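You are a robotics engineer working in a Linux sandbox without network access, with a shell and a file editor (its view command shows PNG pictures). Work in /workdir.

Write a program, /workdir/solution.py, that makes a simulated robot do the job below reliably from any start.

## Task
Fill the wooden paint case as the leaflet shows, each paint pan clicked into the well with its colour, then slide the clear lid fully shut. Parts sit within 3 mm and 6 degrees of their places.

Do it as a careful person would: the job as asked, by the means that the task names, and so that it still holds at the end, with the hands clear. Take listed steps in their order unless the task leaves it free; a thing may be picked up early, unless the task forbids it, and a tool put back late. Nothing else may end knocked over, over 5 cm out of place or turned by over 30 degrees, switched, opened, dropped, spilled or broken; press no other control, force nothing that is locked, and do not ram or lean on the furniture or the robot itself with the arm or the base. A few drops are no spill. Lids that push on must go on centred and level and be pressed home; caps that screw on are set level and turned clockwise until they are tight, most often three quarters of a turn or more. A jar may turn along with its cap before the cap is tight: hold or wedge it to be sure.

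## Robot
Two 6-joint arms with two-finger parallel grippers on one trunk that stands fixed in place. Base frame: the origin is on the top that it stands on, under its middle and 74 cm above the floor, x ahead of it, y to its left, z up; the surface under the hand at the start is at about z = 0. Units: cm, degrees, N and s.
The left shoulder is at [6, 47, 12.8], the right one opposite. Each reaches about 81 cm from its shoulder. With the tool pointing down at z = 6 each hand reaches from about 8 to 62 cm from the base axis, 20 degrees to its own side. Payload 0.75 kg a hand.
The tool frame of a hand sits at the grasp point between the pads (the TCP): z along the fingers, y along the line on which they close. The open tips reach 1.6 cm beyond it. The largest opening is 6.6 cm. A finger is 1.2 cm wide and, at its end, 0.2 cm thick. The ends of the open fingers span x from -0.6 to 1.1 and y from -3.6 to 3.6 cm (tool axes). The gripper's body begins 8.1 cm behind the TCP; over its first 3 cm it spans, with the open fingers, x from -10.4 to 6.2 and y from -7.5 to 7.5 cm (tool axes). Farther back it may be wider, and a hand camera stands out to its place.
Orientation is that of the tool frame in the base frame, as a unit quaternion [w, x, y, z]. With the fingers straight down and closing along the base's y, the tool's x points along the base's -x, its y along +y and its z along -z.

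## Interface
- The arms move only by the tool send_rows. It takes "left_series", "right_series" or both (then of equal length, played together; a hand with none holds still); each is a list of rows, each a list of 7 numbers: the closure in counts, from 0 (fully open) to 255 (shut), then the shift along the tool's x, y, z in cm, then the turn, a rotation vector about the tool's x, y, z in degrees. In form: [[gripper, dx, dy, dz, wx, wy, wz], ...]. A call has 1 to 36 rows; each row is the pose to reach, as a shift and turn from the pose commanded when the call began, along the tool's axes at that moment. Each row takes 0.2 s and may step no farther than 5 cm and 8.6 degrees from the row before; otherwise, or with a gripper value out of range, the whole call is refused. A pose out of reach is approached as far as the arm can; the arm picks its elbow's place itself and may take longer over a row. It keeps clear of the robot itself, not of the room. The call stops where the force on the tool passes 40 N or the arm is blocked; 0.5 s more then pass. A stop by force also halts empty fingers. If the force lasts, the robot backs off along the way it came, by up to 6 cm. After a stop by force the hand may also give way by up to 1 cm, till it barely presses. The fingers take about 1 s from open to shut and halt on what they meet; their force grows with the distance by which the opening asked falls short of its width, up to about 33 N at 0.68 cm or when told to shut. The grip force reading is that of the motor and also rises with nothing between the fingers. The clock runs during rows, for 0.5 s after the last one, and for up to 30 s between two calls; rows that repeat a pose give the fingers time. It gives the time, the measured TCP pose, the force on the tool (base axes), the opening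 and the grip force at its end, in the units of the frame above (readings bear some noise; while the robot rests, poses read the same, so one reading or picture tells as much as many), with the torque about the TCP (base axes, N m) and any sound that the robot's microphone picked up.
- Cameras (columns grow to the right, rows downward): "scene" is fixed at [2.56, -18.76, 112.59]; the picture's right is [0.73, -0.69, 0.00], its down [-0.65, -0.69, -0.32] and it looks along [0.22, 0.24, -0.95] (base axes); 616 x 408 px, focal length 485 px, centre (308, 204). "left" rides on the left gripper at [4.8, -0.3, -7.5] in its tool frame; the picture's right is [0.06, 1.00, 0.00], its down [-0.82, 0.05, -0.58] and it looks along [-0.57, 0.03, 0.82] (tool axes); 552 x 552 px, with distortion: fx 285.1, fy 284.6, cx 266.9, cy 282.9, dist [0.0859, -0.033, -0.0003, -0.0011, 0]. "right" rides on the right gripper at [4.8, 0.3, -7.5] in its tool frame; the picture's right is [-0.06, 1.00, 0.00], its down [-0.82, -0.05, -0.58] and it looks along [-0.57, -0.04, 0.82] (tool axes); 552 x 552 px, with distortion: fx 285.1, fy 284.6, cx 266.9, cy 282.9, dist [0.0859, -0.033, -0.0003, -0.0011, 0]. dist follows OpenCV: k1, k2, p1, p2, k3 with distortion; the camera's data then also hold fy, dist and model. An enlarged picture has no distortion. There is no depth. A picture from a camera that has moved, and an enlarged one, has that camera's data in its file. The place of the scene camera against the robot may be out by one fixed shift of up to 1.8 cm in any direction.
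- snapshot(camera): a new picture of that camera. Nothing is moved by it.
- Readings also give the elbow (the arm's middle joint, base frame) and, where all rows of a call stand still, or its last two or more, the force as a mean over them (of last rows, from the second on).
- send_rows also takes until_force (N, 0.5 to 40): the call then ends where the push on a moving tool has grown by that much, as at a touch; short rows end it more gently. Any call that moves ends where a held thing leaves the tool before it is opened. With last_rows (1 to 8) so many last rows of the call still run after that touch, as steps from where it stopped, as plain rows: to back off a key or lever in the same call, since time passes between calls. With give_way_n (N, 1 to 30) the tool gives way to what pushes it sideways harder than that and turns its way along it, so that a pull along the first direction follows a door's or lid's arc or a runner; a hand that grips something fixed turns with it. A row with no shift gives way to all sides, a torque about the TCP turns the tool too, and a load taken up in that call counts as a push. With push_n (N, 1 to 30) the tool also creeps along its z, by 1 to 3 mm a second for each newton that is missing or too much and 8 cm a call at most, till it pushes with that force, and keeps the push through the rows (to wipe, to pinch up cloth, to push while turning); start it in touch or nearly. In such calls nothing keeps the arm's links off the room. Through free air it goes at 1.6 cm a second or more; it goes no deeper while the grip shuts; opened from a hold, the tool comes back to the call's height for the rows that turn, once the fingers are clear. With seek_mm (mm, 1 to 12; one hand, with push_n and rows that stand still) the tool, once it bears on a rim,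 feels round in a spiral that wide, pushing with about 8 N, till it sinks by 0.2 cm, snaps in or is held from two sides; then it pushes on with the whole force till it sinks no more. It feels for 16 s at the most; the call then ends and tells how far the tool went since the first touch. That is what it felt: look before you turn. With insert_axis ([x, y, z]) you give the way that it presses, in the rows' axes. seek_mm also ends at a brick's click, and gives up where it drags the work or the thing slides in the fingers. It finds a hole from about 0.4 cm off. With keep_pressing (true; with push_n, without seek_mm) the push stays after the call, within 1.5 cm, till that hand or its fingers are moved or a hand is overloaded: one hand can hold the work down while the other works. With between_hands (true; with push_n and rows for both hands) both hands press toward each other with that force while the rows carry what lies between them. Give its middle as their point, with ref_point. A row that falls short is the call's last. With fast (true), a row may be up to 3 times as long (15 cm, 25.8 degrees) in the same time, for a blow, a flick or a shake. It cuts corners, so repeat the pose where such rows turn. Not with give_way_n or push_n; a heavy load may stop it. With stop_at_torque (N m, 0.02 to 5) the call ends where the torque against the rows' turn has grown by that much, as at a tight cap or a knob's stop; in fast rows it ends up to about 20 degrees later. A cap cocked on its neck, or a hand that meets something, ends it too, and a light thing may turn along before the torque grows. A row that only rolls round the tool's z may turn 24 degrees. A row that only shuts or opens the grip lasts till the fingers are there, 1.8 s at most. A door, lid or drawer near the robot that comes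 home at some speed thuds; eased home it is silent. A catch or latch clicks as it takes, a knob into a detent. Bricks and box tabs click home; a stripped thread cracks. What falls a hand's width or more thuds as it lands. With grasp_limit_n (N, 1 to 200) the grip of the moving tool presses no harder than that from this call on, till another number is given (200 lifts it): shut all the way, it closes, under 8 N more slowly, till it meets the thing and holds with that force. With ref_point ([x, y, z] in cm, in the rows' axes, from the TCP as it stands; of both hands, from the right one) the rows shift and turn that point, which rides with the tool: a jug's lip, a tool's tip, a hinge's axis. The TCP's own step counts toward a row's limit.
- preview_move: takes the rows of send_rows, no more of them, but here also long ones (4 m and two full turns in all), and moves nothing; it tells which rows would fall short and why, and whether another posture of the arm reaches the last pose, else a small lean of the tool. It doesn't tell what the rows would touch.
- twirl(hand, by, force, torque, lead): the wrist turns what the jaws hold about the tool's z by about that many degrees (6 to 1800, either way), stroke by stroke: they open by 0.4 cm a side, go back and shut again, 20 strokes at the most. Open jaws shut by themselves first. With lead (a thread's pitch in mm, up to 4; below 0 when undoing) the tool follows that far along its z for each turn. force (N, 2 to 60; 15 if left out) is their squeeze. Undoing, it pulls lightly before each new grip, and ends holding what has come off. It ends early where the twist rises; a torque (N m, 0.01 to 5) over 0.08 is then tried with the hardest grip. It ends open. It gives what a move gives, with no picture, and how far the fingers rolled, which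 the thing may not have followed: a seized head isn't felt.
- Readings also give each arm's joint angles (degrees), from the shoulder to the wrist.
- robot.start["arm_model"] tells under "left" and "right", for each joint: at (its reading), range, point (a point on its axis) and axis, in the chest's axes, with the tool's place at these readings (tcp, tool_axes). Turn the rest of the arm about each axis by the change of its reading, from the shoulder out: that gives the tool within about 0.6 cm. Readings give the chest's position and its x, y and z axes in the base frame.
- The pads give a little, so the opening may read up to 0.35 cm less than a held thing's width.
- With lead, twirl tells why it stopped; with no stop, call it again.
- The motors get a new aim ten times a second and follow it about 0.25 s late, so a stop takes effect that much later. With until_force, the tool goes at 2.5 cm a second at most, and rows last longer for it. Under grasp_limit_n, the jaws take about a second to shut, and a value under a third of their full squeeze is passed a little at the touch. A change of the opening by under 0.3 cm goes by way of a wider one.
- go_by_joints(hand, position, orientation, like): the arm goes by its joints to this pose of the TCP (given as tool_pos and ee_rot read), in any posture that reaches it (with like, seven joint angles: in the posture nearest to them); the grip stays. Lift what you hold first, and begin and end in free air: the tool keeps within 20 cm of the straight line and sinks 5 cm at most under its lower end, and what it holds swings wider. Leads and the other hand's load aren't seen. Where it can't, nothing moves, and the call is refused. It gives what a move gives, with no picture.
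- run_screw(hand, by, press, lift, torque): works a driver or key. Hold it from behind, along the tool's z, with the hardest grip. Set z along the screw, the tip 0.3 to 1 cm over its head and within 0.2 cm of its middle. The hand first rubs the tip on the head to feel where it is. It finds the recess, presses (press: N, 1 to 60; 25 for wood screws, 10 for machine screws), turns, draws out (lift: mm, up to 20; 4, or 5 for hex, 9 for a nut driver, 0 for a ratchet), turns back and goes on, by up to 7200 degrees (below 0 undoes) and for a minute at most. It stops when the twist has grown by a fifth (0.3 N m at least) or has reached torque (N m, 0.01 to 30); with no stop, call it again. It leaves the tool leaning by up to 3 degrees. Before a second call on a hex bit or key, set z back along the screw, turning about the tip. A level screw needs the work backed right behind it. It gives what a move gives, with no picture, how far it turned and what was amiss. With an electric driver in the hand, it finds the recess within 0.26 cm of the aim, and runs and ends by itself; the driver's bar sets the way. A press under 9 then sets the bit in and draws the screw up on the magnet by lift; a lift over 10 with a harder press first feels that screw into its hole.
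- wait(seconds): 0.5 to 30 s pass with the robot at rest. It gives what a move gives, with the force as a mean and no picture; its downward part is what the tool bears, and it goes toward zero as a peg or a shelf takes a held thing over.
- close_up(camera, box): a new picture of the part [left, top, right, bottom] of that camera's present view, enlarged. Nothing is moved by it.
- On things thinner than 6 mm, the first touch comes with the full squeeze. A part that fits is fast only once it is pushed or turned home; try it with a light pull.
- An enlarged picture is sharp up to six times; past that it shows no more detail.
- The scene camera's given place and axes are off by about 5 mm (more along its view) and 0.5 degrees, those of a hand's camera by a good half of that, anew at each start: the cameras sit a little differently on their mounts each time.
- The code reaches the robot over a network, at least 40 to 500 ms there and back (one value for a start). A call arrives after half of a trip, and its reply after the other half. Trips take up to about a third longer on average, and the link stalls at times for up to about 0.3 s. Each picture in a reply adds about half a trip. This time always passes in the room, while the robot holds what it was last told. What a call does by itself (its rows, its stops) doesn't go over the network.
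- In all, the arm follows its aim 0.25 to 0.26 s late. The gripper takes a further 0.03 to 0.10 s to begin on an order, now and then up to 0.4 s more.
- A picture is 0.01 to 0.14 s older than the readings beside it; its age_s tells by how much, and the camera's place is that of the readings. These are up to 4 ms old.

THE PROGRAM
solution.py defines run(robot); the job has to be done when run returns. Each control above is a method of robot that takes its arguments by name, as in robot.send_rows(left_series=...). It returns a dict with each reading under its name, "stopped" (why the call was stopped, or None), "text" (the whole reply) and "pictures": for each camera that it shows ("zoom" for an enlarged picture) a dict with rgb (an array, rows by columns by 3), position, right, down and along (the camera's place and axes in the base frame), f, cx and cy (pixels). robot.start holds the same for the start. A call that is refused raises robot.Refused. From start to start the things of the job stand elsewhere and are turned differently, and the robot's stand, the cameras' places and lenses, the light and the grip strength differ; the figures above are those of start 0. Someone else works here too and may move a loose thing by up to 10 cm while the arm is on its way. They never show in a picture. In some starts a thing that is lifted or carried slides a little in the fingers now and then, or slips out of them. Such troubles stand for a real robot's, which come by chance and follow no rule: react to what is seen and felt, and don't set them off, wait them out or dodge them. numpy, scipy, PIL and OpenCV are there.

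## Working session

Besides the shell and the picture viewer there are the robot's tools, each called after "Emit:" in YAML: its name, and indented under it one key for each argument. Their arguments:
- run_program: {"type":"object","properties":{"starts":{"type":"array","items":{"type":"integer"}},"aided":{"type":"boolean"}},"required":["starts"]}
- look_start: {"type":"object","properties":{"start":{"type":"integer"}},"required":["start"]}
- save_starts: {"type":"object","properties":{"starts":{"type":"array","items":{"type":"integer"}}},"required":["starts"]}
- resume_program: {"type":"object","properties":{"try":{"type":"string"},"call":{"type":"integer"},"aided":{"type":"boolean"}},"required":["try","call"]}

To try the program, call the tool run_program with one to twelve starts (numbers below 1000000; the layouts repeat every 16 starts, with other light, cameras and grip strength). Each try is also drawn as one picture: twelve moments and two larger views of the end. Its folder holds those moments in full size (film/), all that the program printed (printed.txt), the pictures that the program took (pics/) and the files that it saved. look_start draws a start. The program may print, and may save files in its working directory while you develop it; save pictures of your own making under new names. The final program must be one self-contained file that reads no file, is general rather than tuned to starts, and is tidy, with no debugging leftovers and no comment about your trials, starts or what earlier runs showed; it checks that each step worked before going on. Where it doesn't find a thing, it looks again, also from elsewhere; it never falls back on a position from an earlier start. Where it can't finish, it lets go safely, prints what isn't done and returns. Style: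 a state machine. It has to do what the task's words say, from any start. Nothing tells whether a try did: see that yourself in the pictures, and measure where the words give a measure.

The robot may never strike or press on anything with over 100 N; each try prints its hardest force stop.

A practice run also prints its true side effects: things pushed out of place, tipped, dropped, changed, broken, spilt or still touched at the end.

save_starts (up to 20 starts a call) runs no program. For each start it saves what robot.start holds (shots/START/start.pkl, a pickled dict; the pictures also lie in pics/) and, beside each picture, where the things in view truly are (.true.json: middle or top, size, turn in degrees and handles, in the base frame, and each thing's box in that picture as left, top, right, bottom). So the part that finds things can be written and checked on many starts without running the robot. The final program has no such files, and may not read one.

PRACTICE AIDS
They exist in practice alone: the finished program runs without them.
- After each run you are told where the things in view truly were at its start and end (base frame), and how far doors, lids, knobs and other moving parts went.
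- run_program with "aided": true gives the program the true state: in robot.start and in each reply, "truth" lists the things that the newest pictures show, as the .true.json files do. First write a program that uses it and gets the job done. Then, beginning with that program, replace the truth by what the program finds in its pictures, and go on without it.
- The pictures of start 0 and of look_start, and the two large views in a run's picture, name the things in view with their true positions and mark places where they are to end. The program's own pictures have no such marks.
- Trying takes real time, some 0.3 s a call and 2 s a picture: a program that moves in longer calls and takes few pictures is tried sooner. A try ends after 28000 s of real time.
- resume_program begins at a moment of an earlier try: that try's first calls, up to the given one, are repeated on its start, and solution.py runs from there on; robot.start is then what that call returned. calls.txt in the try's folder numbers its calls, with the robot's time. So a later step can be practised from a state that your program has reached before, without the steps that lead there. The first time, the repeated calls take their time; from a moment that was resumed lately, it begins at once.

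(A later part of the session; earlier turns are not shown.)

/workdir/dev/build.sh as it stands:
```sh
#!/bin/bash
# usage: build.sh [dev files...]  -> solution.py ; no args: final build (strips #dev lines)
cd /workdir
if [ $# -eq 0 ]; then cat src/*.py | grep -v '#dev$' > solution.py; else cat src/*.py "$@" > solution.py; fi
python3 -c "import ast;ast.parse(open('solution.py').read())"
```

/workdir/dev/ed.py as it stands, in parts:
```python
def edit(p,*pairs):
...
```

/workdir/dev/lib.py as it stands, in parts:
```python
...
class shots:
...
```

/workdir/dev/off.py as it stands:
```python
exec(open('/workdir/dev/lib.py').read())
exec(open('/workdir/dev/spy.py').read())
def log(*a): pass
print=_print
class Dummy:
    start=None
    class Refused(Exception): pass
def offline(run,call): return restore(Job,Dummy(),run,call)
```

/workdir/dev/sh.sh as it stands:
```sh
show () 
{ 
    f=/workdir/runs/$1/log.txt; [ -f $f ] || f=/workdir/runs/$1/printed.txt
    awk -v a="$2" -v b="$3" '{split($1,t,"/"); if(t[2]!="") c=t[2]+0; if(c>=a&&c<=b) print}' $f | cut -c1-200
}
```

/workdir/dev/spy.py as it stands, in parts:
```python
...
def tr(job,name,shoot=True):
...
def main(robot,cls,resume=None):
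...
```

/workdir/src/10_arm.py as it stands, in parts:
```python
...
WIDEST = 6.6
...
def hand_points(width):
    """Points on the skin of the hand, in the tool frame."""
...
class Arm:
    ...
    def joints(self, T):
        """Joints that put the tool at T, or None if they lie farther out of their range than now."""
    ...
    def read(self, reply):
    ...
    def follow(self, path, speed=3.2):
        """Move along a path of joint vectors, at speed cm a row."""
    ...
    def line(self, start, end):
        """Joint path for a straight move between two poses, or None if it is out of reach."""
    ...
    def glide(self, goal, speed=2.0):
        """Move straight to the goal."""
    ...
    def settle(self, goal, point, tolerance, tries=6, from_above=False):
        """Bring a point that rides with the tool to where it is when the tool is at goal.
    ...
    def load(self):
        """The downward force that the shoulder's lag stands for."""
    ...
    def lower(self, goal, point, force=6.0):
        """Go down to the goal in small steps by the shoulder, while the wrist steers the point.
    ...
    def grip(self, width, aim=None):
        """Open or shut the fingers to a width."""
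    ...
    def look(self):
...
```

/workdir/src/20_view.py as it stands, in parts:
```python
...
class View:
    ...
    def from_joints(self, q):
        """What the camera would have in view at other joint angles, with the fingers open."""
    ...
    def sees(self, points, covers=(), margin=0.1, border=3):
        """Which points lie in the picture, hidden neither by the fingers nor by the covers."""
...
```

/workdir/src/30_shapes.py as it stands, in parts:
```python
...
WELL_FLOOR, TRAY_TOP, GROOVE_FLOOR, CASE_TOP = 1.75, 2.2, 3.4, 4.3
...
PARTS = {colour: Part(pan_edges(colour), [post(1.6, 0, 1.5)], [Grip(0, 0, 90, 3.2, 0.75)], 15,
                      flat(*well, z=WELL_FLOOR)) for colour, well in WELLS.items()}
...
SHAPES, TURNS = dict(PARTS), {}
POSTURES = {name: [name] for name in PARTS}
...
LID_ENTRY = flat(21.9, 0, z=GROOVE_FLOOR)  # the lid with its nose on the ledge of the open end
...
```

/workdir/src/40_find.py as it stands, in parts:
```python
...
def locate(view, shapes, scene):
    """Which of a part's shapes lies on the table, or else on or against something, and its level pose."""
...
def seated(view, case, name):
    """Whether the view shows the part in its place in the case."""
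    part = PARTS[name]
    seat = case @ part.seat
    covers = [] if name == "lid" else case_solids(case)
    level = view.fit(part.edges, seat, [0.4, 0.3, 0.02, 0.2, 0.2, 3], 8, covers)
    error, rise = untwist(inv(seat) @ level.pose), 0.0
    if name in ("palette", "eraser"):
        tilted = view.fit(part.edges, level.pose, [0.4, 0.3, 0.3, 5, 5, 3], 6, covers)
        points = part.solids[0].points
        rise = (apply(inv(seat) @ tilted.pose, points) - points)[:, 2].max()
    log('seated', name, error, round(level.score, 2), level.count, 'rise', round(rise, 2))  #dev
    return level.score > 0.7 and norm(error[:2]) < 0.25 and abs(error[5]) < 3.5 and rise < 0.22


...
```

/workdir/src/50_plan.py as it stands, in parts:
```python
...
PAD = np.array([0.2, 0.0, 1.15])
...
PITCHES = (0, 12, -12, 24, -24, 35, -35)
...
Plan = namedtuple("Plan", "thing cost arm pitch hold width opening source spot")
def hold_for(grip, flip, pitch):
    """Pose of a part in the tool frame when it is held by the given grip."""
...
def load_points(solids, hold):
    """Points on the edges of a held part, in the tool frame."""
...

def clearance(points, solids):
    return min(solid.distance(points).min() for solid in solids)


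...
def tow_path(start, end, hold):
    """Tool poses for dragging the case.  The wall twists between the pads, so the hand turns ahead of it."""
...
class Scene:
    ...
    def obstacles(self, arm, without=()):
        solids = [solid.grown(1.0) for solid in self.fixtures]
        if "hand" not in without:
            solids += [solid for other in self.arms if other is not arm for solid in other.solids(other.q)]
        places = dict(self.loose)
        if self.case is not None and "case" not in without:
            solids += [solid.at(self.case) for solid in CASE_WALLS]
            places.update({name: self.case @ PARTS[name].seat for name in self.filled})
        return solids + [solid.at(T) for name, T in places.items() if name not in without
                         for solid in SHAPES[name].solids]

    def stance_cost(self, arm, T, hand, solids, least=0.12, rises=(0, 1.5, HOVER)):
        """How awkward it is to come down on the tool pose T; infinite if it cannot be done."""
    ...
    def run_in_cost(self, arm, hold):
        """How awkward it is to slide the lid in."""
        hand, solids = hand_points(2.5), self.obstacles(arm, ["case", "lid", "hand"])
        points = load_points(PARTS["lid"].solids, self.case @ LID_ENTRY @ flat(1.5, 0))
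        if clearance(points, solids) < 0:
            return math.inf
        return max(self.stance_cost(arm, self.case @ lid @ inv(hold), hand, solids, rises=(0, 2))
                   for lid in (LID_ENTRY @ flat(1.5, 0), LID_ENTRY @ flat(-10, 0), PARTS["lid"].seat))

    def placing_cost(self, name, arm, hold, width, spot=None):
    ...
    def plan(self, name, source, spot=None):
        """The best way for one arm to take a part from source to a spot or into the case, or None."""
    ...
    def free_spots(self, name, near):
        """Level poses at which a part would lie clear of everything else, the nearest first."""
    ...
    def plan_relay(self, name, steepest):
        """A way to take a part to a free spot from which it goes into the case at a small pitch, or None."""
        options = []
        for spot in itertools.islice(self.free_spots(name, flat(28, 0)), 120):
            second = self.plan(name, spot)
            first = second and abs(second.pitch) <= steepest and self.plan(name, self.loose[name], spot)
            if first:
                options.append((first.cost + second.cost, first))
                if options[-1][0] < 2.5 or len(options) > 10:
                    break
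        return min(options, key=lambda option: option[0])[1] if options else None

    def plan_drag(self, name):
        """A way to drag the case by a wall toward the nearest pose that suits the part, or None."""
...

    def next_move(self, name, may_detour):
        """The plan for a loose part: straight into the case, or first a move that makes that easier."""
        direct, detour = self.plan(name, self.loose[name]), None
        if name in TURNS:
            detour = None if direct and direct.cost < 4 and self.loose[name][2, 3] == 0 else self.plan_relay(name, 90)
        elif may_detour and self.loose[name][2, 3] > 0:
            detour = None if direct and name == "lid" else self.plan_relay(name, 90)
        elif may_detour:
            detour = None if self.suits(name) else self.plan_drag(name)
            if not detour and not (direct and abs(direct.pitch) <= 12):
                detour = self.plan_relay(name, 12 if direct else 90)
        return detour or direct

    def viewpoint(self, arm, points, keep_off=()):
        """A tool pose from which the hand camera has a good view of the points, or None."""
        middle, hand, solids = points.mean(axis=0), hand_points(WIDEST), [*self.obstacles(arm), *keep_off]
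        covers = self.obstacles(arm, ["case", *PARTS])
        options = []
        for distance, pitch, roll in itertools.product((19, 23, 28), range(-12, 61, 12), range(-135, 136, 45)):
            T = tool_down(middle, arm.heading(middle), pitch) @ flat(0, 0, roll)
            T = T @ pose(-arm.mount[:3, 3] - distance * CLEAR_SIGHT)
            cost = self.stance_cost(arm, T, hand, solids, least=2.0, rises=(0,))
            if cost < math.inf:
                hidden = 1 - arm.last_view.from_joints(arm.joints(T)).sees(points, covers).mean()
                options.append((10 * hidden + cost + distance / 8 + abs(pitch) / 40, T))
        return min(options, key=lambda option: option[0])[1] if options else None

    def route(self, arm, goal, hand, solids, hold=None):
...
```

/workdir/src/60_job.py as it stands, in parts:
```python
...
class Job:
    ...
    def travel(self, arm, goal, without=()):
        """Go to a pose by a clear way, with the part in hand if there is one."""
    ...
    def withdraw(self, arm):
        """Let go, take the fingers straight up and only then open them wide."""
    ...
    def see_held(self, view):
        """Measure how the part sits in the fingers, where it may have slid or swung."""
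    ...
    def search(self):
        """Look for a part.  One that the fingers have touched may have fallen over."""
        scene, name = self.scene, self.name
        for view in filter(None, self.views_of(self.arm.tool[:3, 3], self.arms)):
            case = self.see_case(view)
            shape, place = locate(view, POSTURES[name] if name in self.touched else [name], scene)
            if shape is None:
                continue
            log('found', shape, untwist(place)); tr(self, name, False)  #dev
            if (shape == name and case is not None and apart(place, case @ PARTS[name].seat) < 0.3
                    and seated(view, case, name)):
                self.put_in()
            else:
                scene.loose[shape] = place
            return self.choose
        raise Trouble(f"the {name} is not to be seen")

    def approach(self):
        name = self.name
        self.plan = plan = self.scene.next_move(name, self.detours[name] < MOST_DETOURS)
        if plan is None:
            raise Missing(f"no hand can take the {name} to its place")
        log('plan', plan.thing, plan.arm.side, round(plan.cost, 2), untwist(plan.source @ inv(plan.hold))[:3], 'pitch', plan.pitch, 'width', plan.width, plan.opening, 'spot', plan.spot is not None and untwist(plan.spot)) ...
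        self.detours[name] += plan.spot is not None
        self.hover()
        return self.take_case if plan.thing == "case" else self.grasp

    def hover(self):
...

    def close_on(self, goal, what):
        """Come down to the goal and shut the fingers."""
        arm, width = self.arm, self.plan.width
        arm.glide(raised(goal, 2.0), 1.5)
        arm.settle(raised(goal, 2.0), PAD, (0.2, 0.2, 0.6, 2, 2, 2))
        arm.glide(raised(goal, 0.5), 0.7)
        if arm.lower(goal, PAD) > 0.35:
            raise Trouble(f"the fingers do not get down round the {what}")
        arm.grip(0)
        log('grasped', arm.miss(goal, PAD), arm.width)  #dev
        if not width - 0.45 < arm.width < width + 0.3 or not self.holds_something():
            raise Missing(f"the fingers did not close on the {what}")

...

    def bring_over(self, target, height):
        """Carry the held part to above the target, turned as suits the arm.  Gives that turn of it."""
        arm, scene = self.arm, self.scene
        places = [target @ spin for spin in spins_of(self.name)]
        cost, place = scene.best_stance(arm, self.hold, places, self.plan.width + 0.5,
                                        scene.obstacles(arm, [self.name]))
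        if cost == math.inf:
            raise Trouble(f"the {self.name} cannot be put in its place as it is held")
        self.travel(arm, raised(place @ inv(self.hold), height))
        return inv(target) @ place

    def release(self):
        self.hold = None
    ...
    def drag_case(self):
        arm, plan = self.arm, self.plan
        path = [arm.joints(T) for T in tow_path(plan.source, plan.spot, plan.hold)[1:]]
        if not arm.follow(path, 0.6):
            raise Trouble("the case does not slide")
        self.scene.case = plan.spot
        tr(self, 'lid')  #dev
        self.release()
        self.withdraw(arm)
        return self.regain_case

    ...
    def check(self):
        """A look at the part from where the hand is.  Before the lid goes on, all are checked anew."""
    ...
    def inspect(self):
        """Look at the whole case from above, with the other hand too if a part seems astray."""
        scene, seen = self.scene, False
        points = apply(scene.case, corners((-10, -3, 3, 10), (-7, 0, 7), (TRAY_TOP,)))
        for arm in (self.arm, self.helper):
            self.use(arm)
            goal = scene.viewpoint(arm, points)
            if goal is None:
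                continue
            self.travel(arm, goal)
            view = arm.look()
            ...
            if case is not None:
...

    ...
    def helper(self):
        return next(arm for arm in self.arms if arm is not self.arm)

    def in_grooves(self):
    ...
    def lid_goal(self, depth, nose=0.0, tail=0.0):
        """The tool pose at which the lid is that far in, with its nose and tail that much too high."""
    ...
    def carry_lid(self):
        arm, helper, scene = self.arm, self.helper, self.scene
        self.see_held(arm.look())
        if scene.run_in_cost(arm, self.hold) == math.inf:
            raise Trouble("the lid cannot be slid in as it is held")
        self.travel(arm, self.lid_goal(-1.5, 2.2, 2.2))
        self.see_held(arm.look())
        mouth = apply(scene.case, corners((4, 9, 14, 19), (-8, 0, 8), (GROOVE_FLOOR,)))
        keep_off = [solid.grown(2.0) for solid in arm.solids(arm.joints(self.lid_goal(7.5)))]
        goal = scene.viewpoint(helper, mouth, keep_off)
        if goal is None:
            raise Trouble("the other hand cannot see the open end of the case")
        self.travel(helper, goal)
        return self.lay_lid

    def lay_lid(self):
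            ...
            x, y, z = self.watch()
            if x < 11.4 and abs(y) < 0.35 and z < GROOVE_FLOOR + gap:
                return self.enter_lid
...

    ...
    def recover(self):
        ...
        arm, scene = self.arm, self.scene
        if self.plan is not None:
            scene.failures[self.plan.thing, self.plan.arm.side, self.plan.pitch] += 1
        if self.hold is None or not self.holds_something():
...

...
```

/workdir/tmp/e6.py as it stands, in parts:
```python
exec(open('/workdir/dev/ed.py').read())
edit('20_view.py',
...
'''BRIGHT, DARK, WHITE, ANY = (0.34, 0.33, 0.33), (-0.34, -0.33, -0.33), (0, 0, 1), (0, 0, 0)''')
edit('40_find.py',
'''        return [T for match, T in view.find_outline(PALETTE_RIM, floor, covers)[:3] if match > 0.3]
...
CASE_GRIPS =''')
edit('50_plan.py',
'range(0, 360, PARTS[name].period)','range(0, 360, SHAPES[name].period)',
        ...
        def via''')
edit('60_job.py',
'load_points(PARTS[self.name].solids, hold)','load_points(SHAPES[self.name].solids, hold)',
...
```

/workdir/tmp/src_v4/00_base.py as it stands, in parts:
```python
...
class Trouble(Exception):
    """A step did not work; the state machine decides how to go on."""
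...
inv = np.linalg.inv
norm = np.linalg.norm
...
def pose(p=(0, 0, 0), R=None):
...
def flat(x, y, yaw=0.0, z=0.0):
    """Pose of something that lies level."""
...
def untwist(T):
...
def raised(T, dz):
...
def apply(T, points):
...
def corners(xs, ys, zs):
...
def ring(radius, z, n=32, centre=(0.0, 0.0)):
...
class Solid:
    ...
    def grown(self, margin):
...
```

```bash
cd /workdir; cp -r src tmp/src_v5; cat > tmp/t_lidplan.py <<'E'
exec(open('/workdir/dev/off.py').read())
import os
out={}
for d in sorted(glob.glob('/workdir/runs/02[02]_*')+glob.glob('/workdir/runs/018_*')):
    run=os.path.basename(d)
    if not os.path.exists(d+'/check.pkl'): continue
    C=pickle.load(open(d+'/check.pkl','rb'))
    for c in [c for c in C if C[c]['state']=='approach' and C[c]['job']['name']=='lid'][:1]:
        job,_=offline(run,c); t=time.time()
        p=job.scene.next_move('lid',True)
        print(run,c,untwist(job.scene.case)[[0,1,5]],p and (p.thing,p.arm.side,round(p.cost,2),p.pitch,p.spot is not None and untwist(p.spot)[[0,1,5]]),round(time.time()-t,1))
E
python3 tmp/t_lidplan.py > tmp/lid_before.txt 2>&1; cat tmp/lid_before.txt
cat > tmp/e1.py <<'E'
exec(open('/workdir/dev/ed.py').read())
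edit('50_plan.py',
'''        return max(self.stance_cost(arm, self.case @ lid @ inv(hold), hand, solids, rises=(0, 2))
                   for lid in (LID_ENTRY @ flat(1.5, 0), LID_ENTRY @ flat(-10, 0), PARTS["lid"].seat))
''',
'''        cost = max(self.stance_cost(arm, self.case @ LID_ENTRY @ flat(-depth, 0) @ inv(hold), hand, solids,
                                    rises=(0, 2.2)) for depth in (-1.5, 7.5, 22.5))
        return cost if cost < math.inf and any(self.watchpoints(arm, hold)) else math.inf
''',
'''    def viewpoint(self, arm, points, keep_off=()):
        """A tool pose from which the hand camera has a good view of the points, or None."""
        middle, hand, solids = points.mean(axis=0), hand_points(WIDEST), [*self.obstacles(arm), *keep_off]
        covers = self.obstacles(arm, ["case", *PARTS])
        options = []
''',
'''    def other(self, arm):
        return next(other for other in self.arms if other is not arm)

    def viewpoints(self, arm, points, beside, keep_off=()):
        """Tool poses, with their costs, from which the hand camera looks at the points past the solids beside it."""
        middle, hand = points.mean(axis=0), hand_points(WIDEST)
        solids = [*self.obstacles(arm, ["hand", "lid"]), *beside, *keep_off]
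''',
'''                hidden = 1 - arm.last_view.from_joints(arm.joints(T)).sees(points, covers).mean()
                options.append((10 * hidden + cost + distance / 8 + abs(pitch) / 40, T))
        return min(options, key=lambda option: option[0])[1] if options else None
''',
'''                seen = arm.last_view.from_joints(arm.joints(T)).sees(points, self.fixtures + beside).mean()
                if seen > 0.4:
                    yield 10 * (1 - seen) + cost + distance / 8 + abs(pitch) / 40, T

    def watchpoints(self, arm, hold):
        """Viewpoints of the other hand for the lid's way in.  Only a slanting view shows the lid's height."""
        helper, mouth = self.other(arm), apply(self.case, corners((4, 9, 14, 19), (-8, 0, 8), (GROOVE_FLOOR,)))
        before, inside = (arm.solids(arm.joints(self.case @ LID_ENTRY @ flat(-depth, 0, z=rise) @ inv(hold)))
                          for depth, rise in ((-1.5, 2.2), (7.5, 0)))
        for cost, T in self.viewpoints(helper, mouth, before, [solid.grown(2.0) for solid in inside]):
            if (inv(self.case) @ T @ helper.mount)[0, 3] < 6:
                yield cost, T
''',
'''def clearance(points, solids):''',
'''def cheapest(options):
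    """What the option with the least cost offers, or None."""
    return min(options, key=lambda option: option[0], default=(None, None))[1]


def clearance(points, solids):''',
'''        return min(options, key=lambda option: option[0])[1] if options else None

    def plan_drag''',
'''        return cheapest(options)

    def plan_drag''',
'''            solids += [solid for other in self.arms if other is not arm for solid in other.solids(other.q)]
''','''            solids += self.other(arm).solids(self.other(arm).q)
''')
edit('60_job.py',
'''            goal = scene.viewpoint(arm, points)
''','''            goal = cheapest(scene.viewpoints(arm, points, self.helper.solids(self.helper.q)))
''',
'''        return next(arm for arm in self.arms if arm is not self.arm)
''','''        return self.scene.other(self.arm)
''',
'''        arm, helper, scene = self.arm, self.helper, self.scene
        self.see_held(arm.look())
        if scene.run_in_cost(arm, self.hold) == math.inf:
            raise Trouble("the lid cannot be slid in as it is held")
        self.travel(arm, self.lid_goal(-1.5, 2.2, 2.2))
        self.see_held(arm.look())
        mouth = apply(scene.case, corners((4, 9, 14, 19), (-8, 0, 8), (GROOVE_FLOOR,)))
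        keep_off = [solid.grown(2.0) for solid in arm.solids(arm.joints(self.lid_goal(7.5)))]
        goal = scene.viewpoint(helper, mouth, keep_off)
        if goal is None:
            raise Trouble("the other hand cannot see the open end of the case")
        self.travel(helper, goal)
        return self.lay_lid
''','''        arm, scene = self.arm, self.scene
        self.see_held(arm.look())
        if scene.run_in_cost(arm, self.hold) == math.inf:
            raise Trouble("the lid cannot be slid in as it is held")
        watchpoint = cheapest(scene.watchpoints(arm, self.hold))
        self.travel(arm, self.lid_goal(-1.5, 2.2, 2.2))
        self.see_held(arm.look())
        self.travel(self.helper, watchpoint)
        return self.lay_lid
''',
'''            if x < 11.4 and abs(y) < 0.35 and z < GROOVE_FLOOR + gap:''',
'''            if x < 11.4 and abs(y) < 0.35 and -0.35 < z - GROOVE_FLOOR < gap:''',
'''        self.scene.case = plan.spot
        tr(self, 'lid')  #dev
        self.release()
        self.withdraw(arm)
''','''        self.scene.case = plan.spot
        tr(self, 'lid')  #dev
        arm.grip(plan.opening)
        self.withdraw(arm)
''',
'''        path = [arm.joints(T) for T in tow_path(plan.source, plan.spot, plan.hold)[1:]]
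''','''        path = [arm.joints(T) for T in tow_path(plan.source, plan.spot, plan.hold)[1:]]
        self.unchecked |= self.scene.filled
''',
'''        if self.plan is not None:
            scene.failures''','''        if self.name == "lid":
            self.unchecked |= scene.filled
        if self.plan is not None:
            scene.failures''')
edit('40_find.py',
'''    return level.score > 0.7 and norm(error[:2]) < 0.25 and abs(error[5]) < 3.5 and rise < 0.22''',
'''    return level.score > 0.7 and math.hypot(norm(error[:2]) / 0.25, max(rise, 0) / 0.22) < 1 and abs(error[5]) < 3.5''')
E
python3 tmp/e1.py; grep -n "obstacles(None" src/*.py | grep -v '"hand"'; python3 tmp/t_lidplan.py > tmp/lid_after.txt 2>&1; cat tmp/lid_after.txt
```

```text
018_start1 367 [35.94 -2.71  1.43] ('case', 'left', np.float64(0.2), 0, array([ 27.94,  -2.71, -43.57])) 1.1
018_start10 325 [ 35.96   0.32 -92.12] ('lid', 'right', np.float64(0.3), 0, False) 0.0
018_start12 341 [ 34.2    3.28 -81.17] ('lid', 'right', np.float64(1.26), 12, False) 0.0
018_start13 355 [30.65 10.99 -4.47] ('case', 'left', np.float64(0.18), 0, array([ 22.65,  10.99, -49.47])) 1.3
018_start14 753 [ 37.68  -6.15 -72.71] ('case', 'right', np.float64(0.16), 0, array([ 37.68,  -6.15, -87.71])) 0.1
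018_start15 343 [ 34.01   3.76 -90.85] ('lid', 'right', np.float64(0.3), 0, False) 0.0
018_start3 551 [ 31.21   3.82 -91.33] ('lid', 'right', np.float64(0.61), 0, False) 0.0
018_start8 352 [ 33.51   3.25 -78.37] ('lid', 'right', np.float64(0.56), 0, False) 0.0
018_start9 358 [  36.06    2.9  -100.36] ('lid', 'right', np.float64(0.54), 0, False) 0.0
020_start16 527 [38.64 20.22 88.35] ('lid', 'right', np.float64(0.51), 0, array([24., -4.,  0.])) 0.2
020_start18 448 [34.53  9.13 95.67] ('lid', 'right', np.float64(0.28), 0, array([ 24., -16., 135.])) 0.5
020_start20 442 [ 34.49   4.   -89.84] ('lid', 'right', np.float64(1.32), 12, False) 0.0
020_start21 339 [ 33.76   4.91 -97.73] ('lid', 'right', np.float64(0.63), 0, False) 0.0
020_start22 319 [ 38.44   5.15 -98.9 ] ('lid', 'right', np.float64(0.31), 0, False) 0.0
020_start25 345 [  36.22    2.84 -100.44] ('lid', 'right', np.float64(0.54), 0, False) 0.0
020_start27 350 [ 36.71   5.02 -88.62] ('lid', 'right', np.float64(0.41), 0, False) 0.0
020_start30 364 [ 37.47  -5.4  -74.35] ('case', 'right', np.float64(0.16), 0, array([ 37.47,  -5.4 , -89.35])) 0.1
022_start32 463 [38.74 20.25 88.47] ('lid', 'right', np.float64(0.52), 0, array([24., -4.,  0.])) 0.2
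022_start33 438 [36.   -2.53  2.11] ('case', 'left', np.float64(0.21), 0, array([ 28.  ,  -2.53, -42.89])) 1.1
022_start35 393 [ 31.21   3.92 -91.45] ('lid', 'right', np.float64(0.61), 0, False) 0.0
022_start36 653 [ 34.42   3.89 -89.98] ('lid', 'right', np.float64(0.52), 0, False) 0.0
022_start37 379 [ 33.98   4.23 -90.  ] ('lid', 'right', np.float64(0.6), 0, False) 0.0
022_start38 463 [  32.62   16.56 -126.2 ] ('lid', 'right', np.float64(3.25), -12, False) 0.1
018_start1 367 [35.94 -2.71  1.43] ('case', 'left', np.float64(0.2), 0, array([ 27.94,  -2.71, -43.57])) 1.1
018_start10 325 [ 35.96   0.32 -92.12] ('lid', 'right', np.float64(0.31), 0, False) 0.0
018_start12 341 [ 34.2    3.28 -81.17] ('lid', 'right', np.float64(1.26), 12, False) 0.1
018_start13 355 [30.65 10.99 -4.47] ('case', 'left', np.float64(0.18), 0, array([ 22.65,  10.99, -49.47])) 1.4
018_start14 753 [ 37.68  -6.15 -72.71] ('case', 'right', np.float64(0.16), 0, array([ 37.68,  -6.15, -87.71])) 0.2
018_start15 343 [ 34.01   3.76 -90.85] ('lid', 'right', np.float64(0.31), 0, False) 0.1
018_start3 551 [ 31.21   3.82 -91.33] ('lid', 'right', np.float64(0.61), 0, False) 0.1
018_start8 352 [ 33.51   3.25 -78.37] ('lid', 'right', np.float64(0.56), 0, False) 0.1
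018_start9 358 [  36.06    2.9  -100.36] ('lid', 'right', np.float64(0.54), 0, False) 0.1
020_start16 527 [38.64 20.22 88.35] ('lid', 'right', np.float64(0.51), 0, array([24., -4.,  0.])) 0.4
020_start18 448 [34.53  9.13 95.67] ('lid', 'right', np.float64(0.28), 0, array([ 24., -16., 135.])) 0.7
020_start20 442 [ 34.49   4.   -89.84] ('lid', 'right', np.float64(1.32), 12, False) 0.1
020_start21 339 [ 33.76   4.91 -97.73] ('lid', 'right', np.float64(0.63), 0, False) 0.1
020_start22 319 [ 38.44   5.15 -98.9 ] ('lid', 'right', np.float64(0.31), 0, False) 0.1
020_start25 345 [  36.22    2.84 -100.44] ('lid', 'right', np.float64(0.54), 0, False) 0.1
020_start27 350 [ 36.71   5.02 -88.62] ('lid', 'right', np.float64(0.42), 0, False) 0.1
020_start30 364 [ 37.47  -5.4  -74.35] ('case', 'right', np.float64(0.16), 0, array([ 37.47,  -5.4 , -89.35])) 0.2
022_start32 463 [38.74 20.25 88.47] ('lid', 'right', np.float64(0.52), 0, array([24., -4.,  0.])) 0.4
022_start33 438 [36.   -2.53  2.11] ('case', 'left', np.float64(0.21), 0, array([ 28.  ,  -2.53, -42.89])) 1.1
022_start35 393 [ 31.21   3.92 -91.45] ('lid', 'right', np.float64(0.61), 0, False) 0.1
022_start36 653 [ 34.42   3.89 -89.98] ('lid', 'right', np.float64(0.52), 0, False) 0.1
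022_start37 379 [ 33.98   4.23 -90.  ] ('lid', 'right', np.float64(0.6), 0, False) 0.1
022_start38 463 [  32.62   16.56 -126.2 ] ('case', 'left', np.float64(0.02), 0, array([  32.62,   12.56, -126.2 ])) 0.6
```

```bash
cd /workdir; cat > tmp/e2.py <<'E'
exec(open('/workdir/dev/ed.py').read())
edit('60_job.py',
'''        if self.name == "lid":
            self.unchecked |= scene.filled
        if self.plan is not None:
''','''        if self.plan is not None:
''',
'''        scene, name = self.scene, self.name
        for spot in scene.free_spots(name, self.arm.tool @ self.hold):
''','''        scene, name = self.scene, self.name
        if name == "lid":
            self.unchecked |= scene.filled
        for spot in scene.free_spots(name, self.arm.tool @ self.hold):
''',
'''        return self.take_case if plan.thing == "case" else self.grasp
''','''        return self.take_case if plan.thing == "case" else self.grasp if plan.width else self.nudge
''',
'''    def close_on(self, goal, what):
        """Come down to the goal and shut the fingers."""
        arm, width = self.arm, self.plan.width
        arm.glide(raised(goal, 2.0), 1.5)
        arm.settle(raised(goal, 2.0), PAD, (0.2, 0.2, 0.6, 2, 2, 2))
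        arm.glide(raised(goal, 0.5), 0.7)
        if arm.lower(goal, PAD) > 0.35:
''','''    def come_down(self, goal):
        """Bring the fingers down to the goal.  Gives the height that is left."""
        arm = self.arm
        arm.glide(raised(goal, 2.0), 1.5)
        arm.settle(raised(goal, 2.0), PAD, (0.2, 0.2, 0.6, 2, 2, 2))
        arm.glide(raised(goal, 0.5), 0.7)
        return arm.lower(goal, PAD)

    def close_on(self, goal, what):
        arm, width = self.arm, self.plan.width
        if self.come_down(goal) > 0.35:
''',
'''    def bring_over(self, target, height):''',
'''    def nudge(self):
        """Draw a part that no grip fits out into the open, with the fingertips on its top."""
        arm, plan = self.arm, self.plan
        start, end = (raised(T @ inv(plan.hold), -0.5) for T in (self.scene.loose.pop(self.name), plan.spot))
        self.touched.add(self.name.split()[0])
        self.come_down(start)
        arm.follow(arm.line(start, end) or [arm.q], 0.3)
        self.withdraw(arm)
        return self.choose

    def bring_over(self, target, height):''')
edit('50_plan.py',
'''        for spot in itertools.islice(self.free_spots(name, flat(28, 0)), 120):
''','''        near, most = (self.loose[name], 600) if name in TURNS else (flat(28, 0), 120)
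        for spot in itertools.islice(self.free_spots(name, near), most):
''',
'''    def next_move(self''','''    def plan_nudge(self, name):
        """A way to draw a part a short way with the fingertips, to where it can be gripped, or None."""
        source, body = self.loose[name], load_points(SHAPES[name].solids, np.eye(4))
        hand, solids = hand_points(0), self.obstacles(None, [name, "hand"])
        room = min(0, clearance(apply(source, body), solids)) - 0.1
        spots = [pose(step) @ source for step in ring(2.5, 0, 8)]
        picks = filter(None, (self.plan(name, T, T) for T in spots if clearance(apply(T, body), solids) > room))
        spot, plans = cheapest((pick.cost, pick.spot) for pick in picks), []
        for arm, flip, pitch in itertools.product(self.arms, range(0, 360, 45), PITCHES if spot is not None else ()):
            hold = hold_for(SHAPES[name].grips[0]._replace(tips=body[:, 2].max()), flip, pitch)
            cost = abs(pitch) / 12 + sum(self.stance_cost(arm, T @ inv(hold), hand, solids, 0) for T in (source, spot))
            if cost < math.inf:
                plans.append((cost, Plan(name, cost, arm, pitch, hold, 0, 0.1, source, spot)))
        return cheapest(plans)

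    def next_move(self''',
'''        return detour or direct
''','''        return detour or direct or self.plan_nudge(name)
''')
E
python3 tmp/e2.py; cat > tmp/t3.py <<'E'
exec(open('/workdir/dev/off.py').read())
for run,c in (('022_start36',168),('022_start39',513)):
    job,_=offline(run,c); t=time.time(); n=job.name
    print(n,job.scene.loose.keys())
    if n not in job.scene.loose:
        S=shots(run); k=max(k for k in S if k<=c); v=S[k]
        sh,pl=locate(v,POSTURES[n.split()[0]],job.scene); job.scene.loose[sh]=pl; n=sh
    p=job.scene.next_move(n,True)
    print(run,c,n,untwist(inv(job.scene.case)@job.scene.loose[n]),p and (p.thing,p.arm.side,round(p.cost,2),p.pitch,p.width,p.spot is not None and untwist(inv(job.scene.case)@p.spot)),round(time.time()-t,1))
E
python3 tmp/t3.py; cat tmp/go_blue.py; source dev/sh.sh; show 022_start39 505 516
```

```text
green on its side dict_keys(['blue', 'purple', 'palette', 'eraser', 'brush', 'lid'])
022_start36 168 green on its side [-14.61  -2.06   0.     0.     0.   -16.13] ('green on its side', 'left', np.float64(1.45), 12, 3.2, array([-20.11,  -2.43,   0.  ,   0.  ,   0.  ,  -0.11])) 0.7
brush dict_keys(['lid'])
022_start39 513 brush [ 3.95 -6.73  1.8   0.    0.   -0.98] ('brush', 'right', np.float64(3.49), 0, 0, array([ 2.19, -4.95,  1.8 ,  0.  ,  0.  , -0.98])) 16.7
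class J(Job):
    def choose(self):
        if 'blue' in self.scene.filled: return self.finish
        self.touched.add('blue')
        return super().choose()
def run(robot): main(robot,J,resume=('020_start19',198))
740/507 CHAOS brush 14 22 [ 0.95 -5.89  6.05  0.03 -0.03 -0.07]
Trouble: chaos brush.
740/507 STATE recover brush
745/511 STATE choose brush
745/511 STATE search brush
747/513 case (array([-0.07,  0.01, -0.03, -0.14,  0.17,  0.07]), np.float64(0.76), 528)
747/513    locate brush [0.7, 2.2, 3.4] [ 17.91   0.04   1.86  -2.54   5.76 -90.45] 0.97 121
747/513 found brush [ 17.93   0.03   1.8   -0.    -0.   -90.63]
747/513    truth brush [ 6.8 -1.8  3.2] yaw -1.0 tilt 37 [1.7, 4.7] case [24.0, 4.0, 2.2] -90.0 0
747/513 STATE choose brush
747/513 STATE approach brush
Trouble: no hand can take the brush to its place.
747/513 STATE recover brush
764/515 STATE choose brush
764/515 STATE search brush
```

```bash
cd /workdir; cat > tmp/go_r.py <<'E'
def run(robot): main(robot,Job,resume=('022_start39',511))
E
dev/build.sh dev/spy.py tmp/go_r.py
```

```text
(no output)
```

Emit:
resume_program:
  try: "runs/022_start39"
  call: 511
  aided: true

```text
start 39: the program ran to its end; ended at 1190 s after 209 calls; force stops 0; side effects: none; picture: runs/024_start39/film.png
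truly, at the start (base frame, cm): wooden paint case middle [24.0, 4.0, 2.2], turned -90.0 degrees; mixing palette middle [-1.0, -22.0, 0.8], turned 11.0 degrees; paint brush middle [8.4, -10.8, 0.6], turned -78.0 degrees; eraser middle [1.5, -31.7, 0.8], turned -6.0 degrees; clear sliding lid middle [25.3, -25.3, 1.1], turned -83.0 degrees; yellow paint pan middle [11.6, 2.7, 0.8], turned 32.0 degrees; orange paint pan middle [37.3, 15.1, 0.8], turned -83.0 degrees; red paint pan middle [28.6, 32.0, 0.8], turned 147.0 degrees; purple paint pan middle [34.1, 22.4, 0.8], turned -63.0 degrees; blue paint pan middle [37.1, -4.8, 0.8], turned 93.0 degrees; green paint pan middle [19.5, 22.8, 0.8], turned 103.0 degrees; leaflet middle [51.3, 3.8, 13.3], turned -89.0 degrees
truly, at the end (base frame, cm): wooden paint case middle [28.1, 7.2, 2.2], turned -93.0 degrees; mixing palette middle [29.6, -0.7, 2.5], turned -93.0 degrees; paint brush middle [25.1, 5.5, 2.8], turned -95.0 degrees; eraser middle [22.6, 0.0, 2.5], turned 87.0 degrees; clear sliding lid middle [25.3, -25.3, 1.1], turned -83.0 degrees; yellow paint pan middle [32.9, 14.2, 2.5], turned -31.0 degrees; orange paint pan middle [32.6, 9.2, 2.5], turned 95.0 degrees; red paint pan middle [32.3, 4.2, 2.5], turned -174.0 degrees; purple paint pan middle [27.9, 14.5, 2.5], turned -101.0 degrees; blue paint pan middle [27.6, 9.5, 2.5], turned -132.0 degrees; green paint pan middle [27.3, 4.5, 2.5], turned 128.0 degrees; taped stock carton middle [53.5, -45.0, 6.5], turned -88.0 degrees
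Trouble: no hand can take the brush to its place.
Trouble: no hand can take the brush to its place.
Trouble: no hand can take the brush to its place.
Trouble: no hand can take the brush to its place.
Trouble: no hand can take the brush to its place.
Trouble: no hand can take the brush to its place.
Trouble: the brush cannot be put in its place as it is held.
Trouble: the fingers do not get down round the brush.
Not in place: brush, lid.
```

```bash
cd /workdir; ls runs | tail -4; source dev/sh.sh; show 024_start39 511 720 | grep -v "line \|STATE choose\|STATE recover" | cut -c1-170 | head -150
```

```text
022_start37
022_start38
022_start39
024_start39
0/511 STATE search brush
747/513 case (array([-0.05,  0.  ,  0.01, -0.12,  0.11,  0.14]), np.float64(0.77), 530)
747/513    locate brush [0.7, 2.2, 3.4] [ 17.99  -0.09   2.16   4.37  -2.61 -90.61] 0.97 121
747/513 found brush [ 17.96  -0.09   2.13  -0.    -0.   -90.62]
747/513    truth brush [ 6.8 -1.8  3.2] yaw -1.0 tilt 37 [1.7, 4.7] case [24.0, 4.0, 2.2] -90.0 0
747/513 STATE approach brush
747/513 plan brush right 2.93 [17.95 -1.39  4.93] pitch 0 width 0 0.1 spot [ 19.73   1.68   2.13  -0.    -0.   -90.62]
765/514 STATE nudge brush
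768/516    lower [ 0.32  0.17  1.12  0.68 -0.35 -0.03] 5.0
769/517    lower [ 0.54  0.14  1.01  0.68 -0.35 -0.35] 7.1
775/520 STATE search brush
777/522 case (array([ 0.06, -0.02, -0.15, -0.32, -0.03, -0.07]), np.float64(0.84), 593)
777/522    locate brush [0.7, 2.2, 3.4] [ 17.94   0.1    1.75  -1.47   3.52 -91.8 ] 0.96 104
777/522 found brush [ 17.96   0.09   1.72  -0.    -0.   -91.86]
777/522    truth brush [ 6.7 -1.8  3.2] yaw -3.0 tilt 36 [1.7, 4.6] case [24.0, 4.0, 2.2] -90.0 0
777/522 STATE approach brush
777/522 plan brush right 3.43 [17.91 -1.21  4.52] pitch 0 width 0 0.1 spot [ 19.72   1.86   1.72  -0.    -0.   -91.86]
795/523 STATE nudge brush
798/525    lower [ 0.17  0.2   1.5   0.9  -0.33 -0.  ] 9.3
805/528 STATE search brush
806/530 case (array([ 0.06,  0.  , -0.2 , -0.32, -0.14, -0.05]), np.float64(0.87), 590)
806/530    locate brush [0.7, 2.2, 3.4] [ 17.63   0.31   2.14   1.5    2.03 -90.24] 0.93 76
806/530 found brush [ 17.63   0.3    2.08  -0.    -0.   -90.26]
806/530    truth brush [ 6.2 -2.1  2.8] yaw 0.0 tilt 144 [2.0, 3.6] case [24.0, 4.0, 2.2] -90.0 0
806/530 STATE approach brush
Trouble: no hand can take the brush to its place.
824/532 STATE search brush
825/534 case (array([-0.12,  0.04,  0.02, -0.12,  0.11, -0.03]), np.float64(0.79), 526)
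825/534    locate brush [0.7, 2.2, 3.4] [ 17.57  -0.23   3.44   7.36   6.2  -88.95] 0.76 60
825/534 found brush [ 17.57  -0.25   3.21   0.     0.   -89.07]
825/534    truth brush [ 6.2 -2.1  2.8] yaw 0.0 tilt 144 [2.0, 3.6] case [24.0, 4.0, 2.2] -90.0 0
825/534 STATE approach brush
825/534 plan brush left 2.46 [17.6  -1.95  6.01] pitch 0 width 0 0.1 spot [ 20.07  -0.25   3.21   0.     0.   -89.07]
850/536 STATE nudge brush
853/538    lower [ 0.08  0.05  0.54  0.01 -0.01  0.09] 0.7
854/539    lower [0.08 0.12 0.22 0.33 0.   0.08] 1.1
855/540    lower [-0.01  0.06 -0.12  0.41  0.09 -0.09] 0.2
861/543 STATE search brush
862/545 case (array([ 0.07, -0.09, -0.02, -0.07, -0.01,  0.05]), np.float64(0.91), 425)
866/547 case (array([-0.  ,  0.06,  0.  ,  0.06, -0.02, -0.01]), np.float64(0.85), 322)
866/547    locate brush [0.7, 2.2, 3.4] [ 17.65   0.47   2.34   1.53   2.14 -90.68] 0.93 78
866/547 found brush [ 17.65   0.46   2.28  -0.    -0.   -90.7 ]
866/547    truth brush [ 6.2 -2.1  2.8] yaw 0.0 tilt 144 [2.0, 3.6] case [24.0, 4.0, 2.2] -90.0 0
866/547 STATE approach brush
Trouble: no hand can take the brush to its place.
884/549 STATE search brush
888/551 case (array([-0.  , -0.02,  0.  , -0.04,  0.01,  0.02]), np.float64(0.94), 516)
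888/551    locate brush [0.7, 2.2, 3.4] [ 17.57   0.8    3.39   4.6    6.25 -89.35] 0.88 78
888/551 found brush [ 17.58   0.77   3.2    0.     0.   -89.53]
888/551    truth brush [ 6.2 -2.1  2.8] yaw 0.0 tilt 144 [2.0, 3.6] case [24.0, 4.0, 2.2] -90.0 0
888/551 STATE approach brush
888/551 plan brush left 2.2 [17.59 -0.93  6.  ] pitch 0 width 0 0.1 spot [ 19.35   2.54   3.2    0.     0.   -89.53]
905/552 STATE nudge brush
908/554    lower [ 0.15 -0.    0.57  0.11  0.08  0.03] -1.1
909/555    lower [ 0.   -0.18  0.43 -0.22 -0.09  0.1 ] 1.2
910/556    lower [ 0.   -0.1   0.11  0.18  0.01  0.18] 1.2
911/557    lower [-0.04  0.05 -0.13  0.83  0.18 -0.23] -0.7
917/560 STATE search brush
918/562 case (array([ 0.03,  0.03, -0.  ,  0.01, -0.07, -0.01]), np.float64(0.94), 538)
918/562    locate brush [0.7, 2.2, 3.4] [ 17.58   0.79   3.35   3.8    5.74 -89.38] 0.81 76
918/562 found brush [ 17.58   0.77   3.19   0.     0.   -89.54]
918/562    truth brush [ 6.2 -2.1  2.8] yaw 0.0 tilt 144 [2.0, 3.6] case [24.0, 4.0, 2.2] -90.0 0
918/562 STATE approach brush
918/562 plan brush left 2.29 [17.6  -0.93  5.99] pitch 0 width 0 0.1 spot [ 19.35   2.54   3.19   0.     0.   -89.54]
936/563 STATE nudge brush
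938/565    lower [ 0.05  0.04  0.52  0.02 -0.16 -0.06] 0.7
939/566    lower [ 0.04  0.05  0.19  0.35  0.01 -0.06] -0.1
940/567    lower [-0.13  0.09 -0.04  0.5   0.5  -0.06] 0.1
946/570 STATE search brush
948/572 case (array([-0.01, -0.02, -0.08, -0.05,  0.03, -0.15]), np.float64(0.93), 530)
948/572    locate brush [0.7, 2.2, 3.4] [ 17.54   0.9    3.54   5.66   5.93 -89.38] 0.76 76
948/572 found brush [ 17.54   0.87   3.35   0.     0.   -89.52]
948/572    truth brush [ 6.2 -2.1  2.8] yaw 0.0 tilt 144 [2.0, 3.6] case [24.0, 4.0, 2.2] -90.0 0
948/572 STATE approach brush
948/572 plan brush left 2.33 [17.56 -0.83  6.15] pitch 0 width 0 0.1 spot [ 19.31   2.64   3.35   0.     0.   -89.52]
966/573 STATE nudge brush
970/575    lower [ 0.08  0.07  0.54 -0.14 -0.16 -0.07] 2.2
970/576    lower [ 0.07  0.    0.18  0.02 -0.16 -0.08] 1.2
971/577    lower [-0.05 -0.09  0.07 -0.23  0.24  0.16] 2.3
977/580 STATE search brush
979/582 case (array([-0.04, -0.02, -0.04, -0.08,  0.01,  0.14]), np.float64(0.94), 543)
979/582    locate brush [0.7, 2.2, 3.4] [ 17.54   0.89   3.47   4.76   6.2  -89.25] 0.78 76
979/582 found brush [ 17.55   0.87   3.29   0.     0.   -89.43]
979/582    truth brush [ 6.2 -2.1  2.8] yaw 0.0 tilt 144 [2.0, 3.6] case [24.0, 4.0, 2.2] -90.0 0
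979/582 STATE approach brush
979/582 plan brush left 2.27 [17.57 -0.83  6.09] pitch 0 width 0 0.1 spot [ 19.32   2.64   3.29   0.     0.   -89.43]
982/583 STATE nudge brush
985/585    lower [ 0.05  0.06  0.48 -0.14 -0.   -0.09] 1.7
986/586    lower [ 0.06  0.04 -0.01  0.18  0.01 -0.02] -0.6
992/589 STATE search brush
994/591 case (array([ 0.03,  0.01, -0.01, -0.05, -0.08, -0.12]), np.float64(0.93), 537)
994/591    locate brush [0.7, 2.2, 3.4] [ 17.55   0.87   3.49   4.68   5.88 -89.39] 0.77 76
994/591 found brush [ 17.55   0.85   3.31   0.     0.   -89.55]
994/591    truth brush [ 6.2 -2.1  2.8] yaw 0.0 tilt 144 [2.0, 3.6] case [24.0, 4.0, 2.2] -90.0 0
994/591 STATE approach brush
994/591 plan brush left 2.27 [17.57 -0.85  6.11] pitch 0 width 0 0.1 spot [ 19.32   2.62   3.31   0.     0.   -89.55]
996/592 STATE nudge brush
999/594    lower [ 0.13  0.01  0.53  0.19 -0.   -0.03] -1.4
1000/595    lower [ 0.03 -0.    0.11  0.43  0.09 -0.04] -2.2
1001/596    lower [-0.   -0.15  0.05  0.02  0.    0.11] -1.0
1007/599 STATE search brush
1009/601 case (array([-0.03,  0.01, -0.02, -0.05, -0.04,  0.05]), np.float64(0.93), 532)
1009/601    locate brush [0.7, 2.2, 3.4] [ 17.57   0.91   3.55   5.42   5.72 -89.34] 0.74 75
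1009/601 found brush [ 17.57   0.89   3.36   0.     0.   -89.47]
1009/601    truth brush [ 6.2 -2.1  2.8] yaw 0.0 tilt 144 [2.0, 3.6] case [24.0, 4.0, 2.2] -90.0 0
1009/601 STATE approach brush
1009/601 plan brush left 2.29 [17.58 -0.81  6.16] pitch 0 width 0 0.1 spot [ 19.33   2.66   3.36   0.     0.   -89.47]
1012/602 STATE nudge brush
1014/604    lower [ 0.07 -0.01  0.48  0.02 -0.16  0.37] -0.4
1015/605    lower [0.03 0.02 0.18 0.18 0.01 0.12] 0.4
1016/606    lower [ 0.07 -0.1   0.1  -0.14 -0.16  0.11] 2.0
1017/607    lower [-0.03 -0.07 -0.03  0.02  0.17 -0.21] 1.6
1023/610 STATE search brush
1025/612 case (array([-0.01, -0.01, -0.02, -0.04,  0.02,  0.11]), np.float64(0.93), 546)
1025/612    locate brush [0.7, 2.2, 3.4] [ 17.57   0.89   3.51   5.28   5.54 -89.22] 0.74 75
1025/612 found brush [ 17.57   0.87   3.33   0.     0.   -89.34]
1025/612    truth brush [ 6.2 -2.1  2.8] yaw 0.0 tilt 144 [2.0, 3.6] case [24.0, 4.0, 2.2] -90.0 0
1025/612 STATE approach brush
1025/612 plan brush left 2.27 [17.59 -0.83  6.13] pitch 0 width 0 0.1 spot [ 19.34   2.63   3.33   0.     0.   -89.34]
1028/613 STATE nudge brush
1031/615    lower [0.08 0.02 0.45 0.26 0.08 0.08] -2.2
1032/616    lower [-0.   -0.14  0.32 -0.06 -0.08  0.16] 0.4
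1032/617    lower [-0.01  0.02 -0.04  0.58  0.1   0.15] -0.1
1038/620 STATE search brush
1040/622 case (array([ 0.04, -0.01, -0.04, -0.  , -0.03, -0.07]), np.float64(0.94), 541)
1040/622    locate brush [0.7, 2.2, 3.4] [ 17.55   0.86   3.46   4.85   5.9  -89.36] 0.75 75
1040/622 found brush [ 17.55   0.83   3.28   0.     0.   -89.51]
1040/622    truth brush [ 6.2 -2.1  2.8] yaw 0.0 tilt 144 [2.0, 3.6] case [24.0, 4.0, 2.2] -90.0 0
1040/622 STATE approach brush
1040/622 plan brush left 2.31 [17.57 -0.87  6.08] pitch 0 width 0 0.1 spot [ 19.32   2.6    3.28   0.     0.   -89.51]
1043/623 STATE nudge brush
1046/625    lower [ 0.06  0.01  0.44 -0.06 -0.08  0.16] 0.1
1046/626    lower [-0.01 -0.    0.16  0.18  0.01  0.16] -0.0
1047/627    lower [-0.02 -0.02  0.08  0.26 -0.07  0.16] 0.5
1054/630 STATE search brush
1055/632 case (array([-0.01, -0.01, -0.05, -0.06, -0.03,  0.08]), np.float64(0.94), 540)
1055/632    locate brush [0.7, 2.2, 3.4] [ 17.55   0.85   3.39   3.96   6.21 -89.24] 0.81 79
1055/632 found brush [ 17.55   0.83   3.22   0.     0.   -89.43]
1055/632    truth brush [ 6.2 -2.1  2.8] yaw 0.0 tilt 144 [2.0, 3.6] case [24.0, 4.0, 2.2] -90.0 0
1055/632 STATE approach brush
1055/632 plan brush left 2.29 [17.57 -0.87  6.02] pitch 0 width 0 0.1 spot [ 19.32   2.6    3.22   0.     0.   -89.43]
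1058/633 STATE nudge brush
1061/635    lower [ 0.06  0.1   0.43 -0.14 -0.    0.15] 2.1
1062/636    lower [-0.    0.06 -0.03  0.18 -0.15 -0.02] 0.1
1068/639 STATE search brush
1069/641 case (array([ 0.05,  0.03,  0.  ,  0.02, -0.08, -0.01]), np.float64(0.93), 526)
1069/641    locate brush [0.7, 2.2, 3.4] [ 17.55   0.85   3.54   4.96   5.85 -89.15] 0.84 78
1069/641 found brush [ 17.56   0.82   3.36   0.     0.   -89.3 ]
1069/641    truth brush [ 6.2 -2.1  2.8] yaw 0.0 tilt 144 [2.0, 3.6] case [24.0, 4.0, 2.2] -90.0 0
1069/641 STATE approach brush
```

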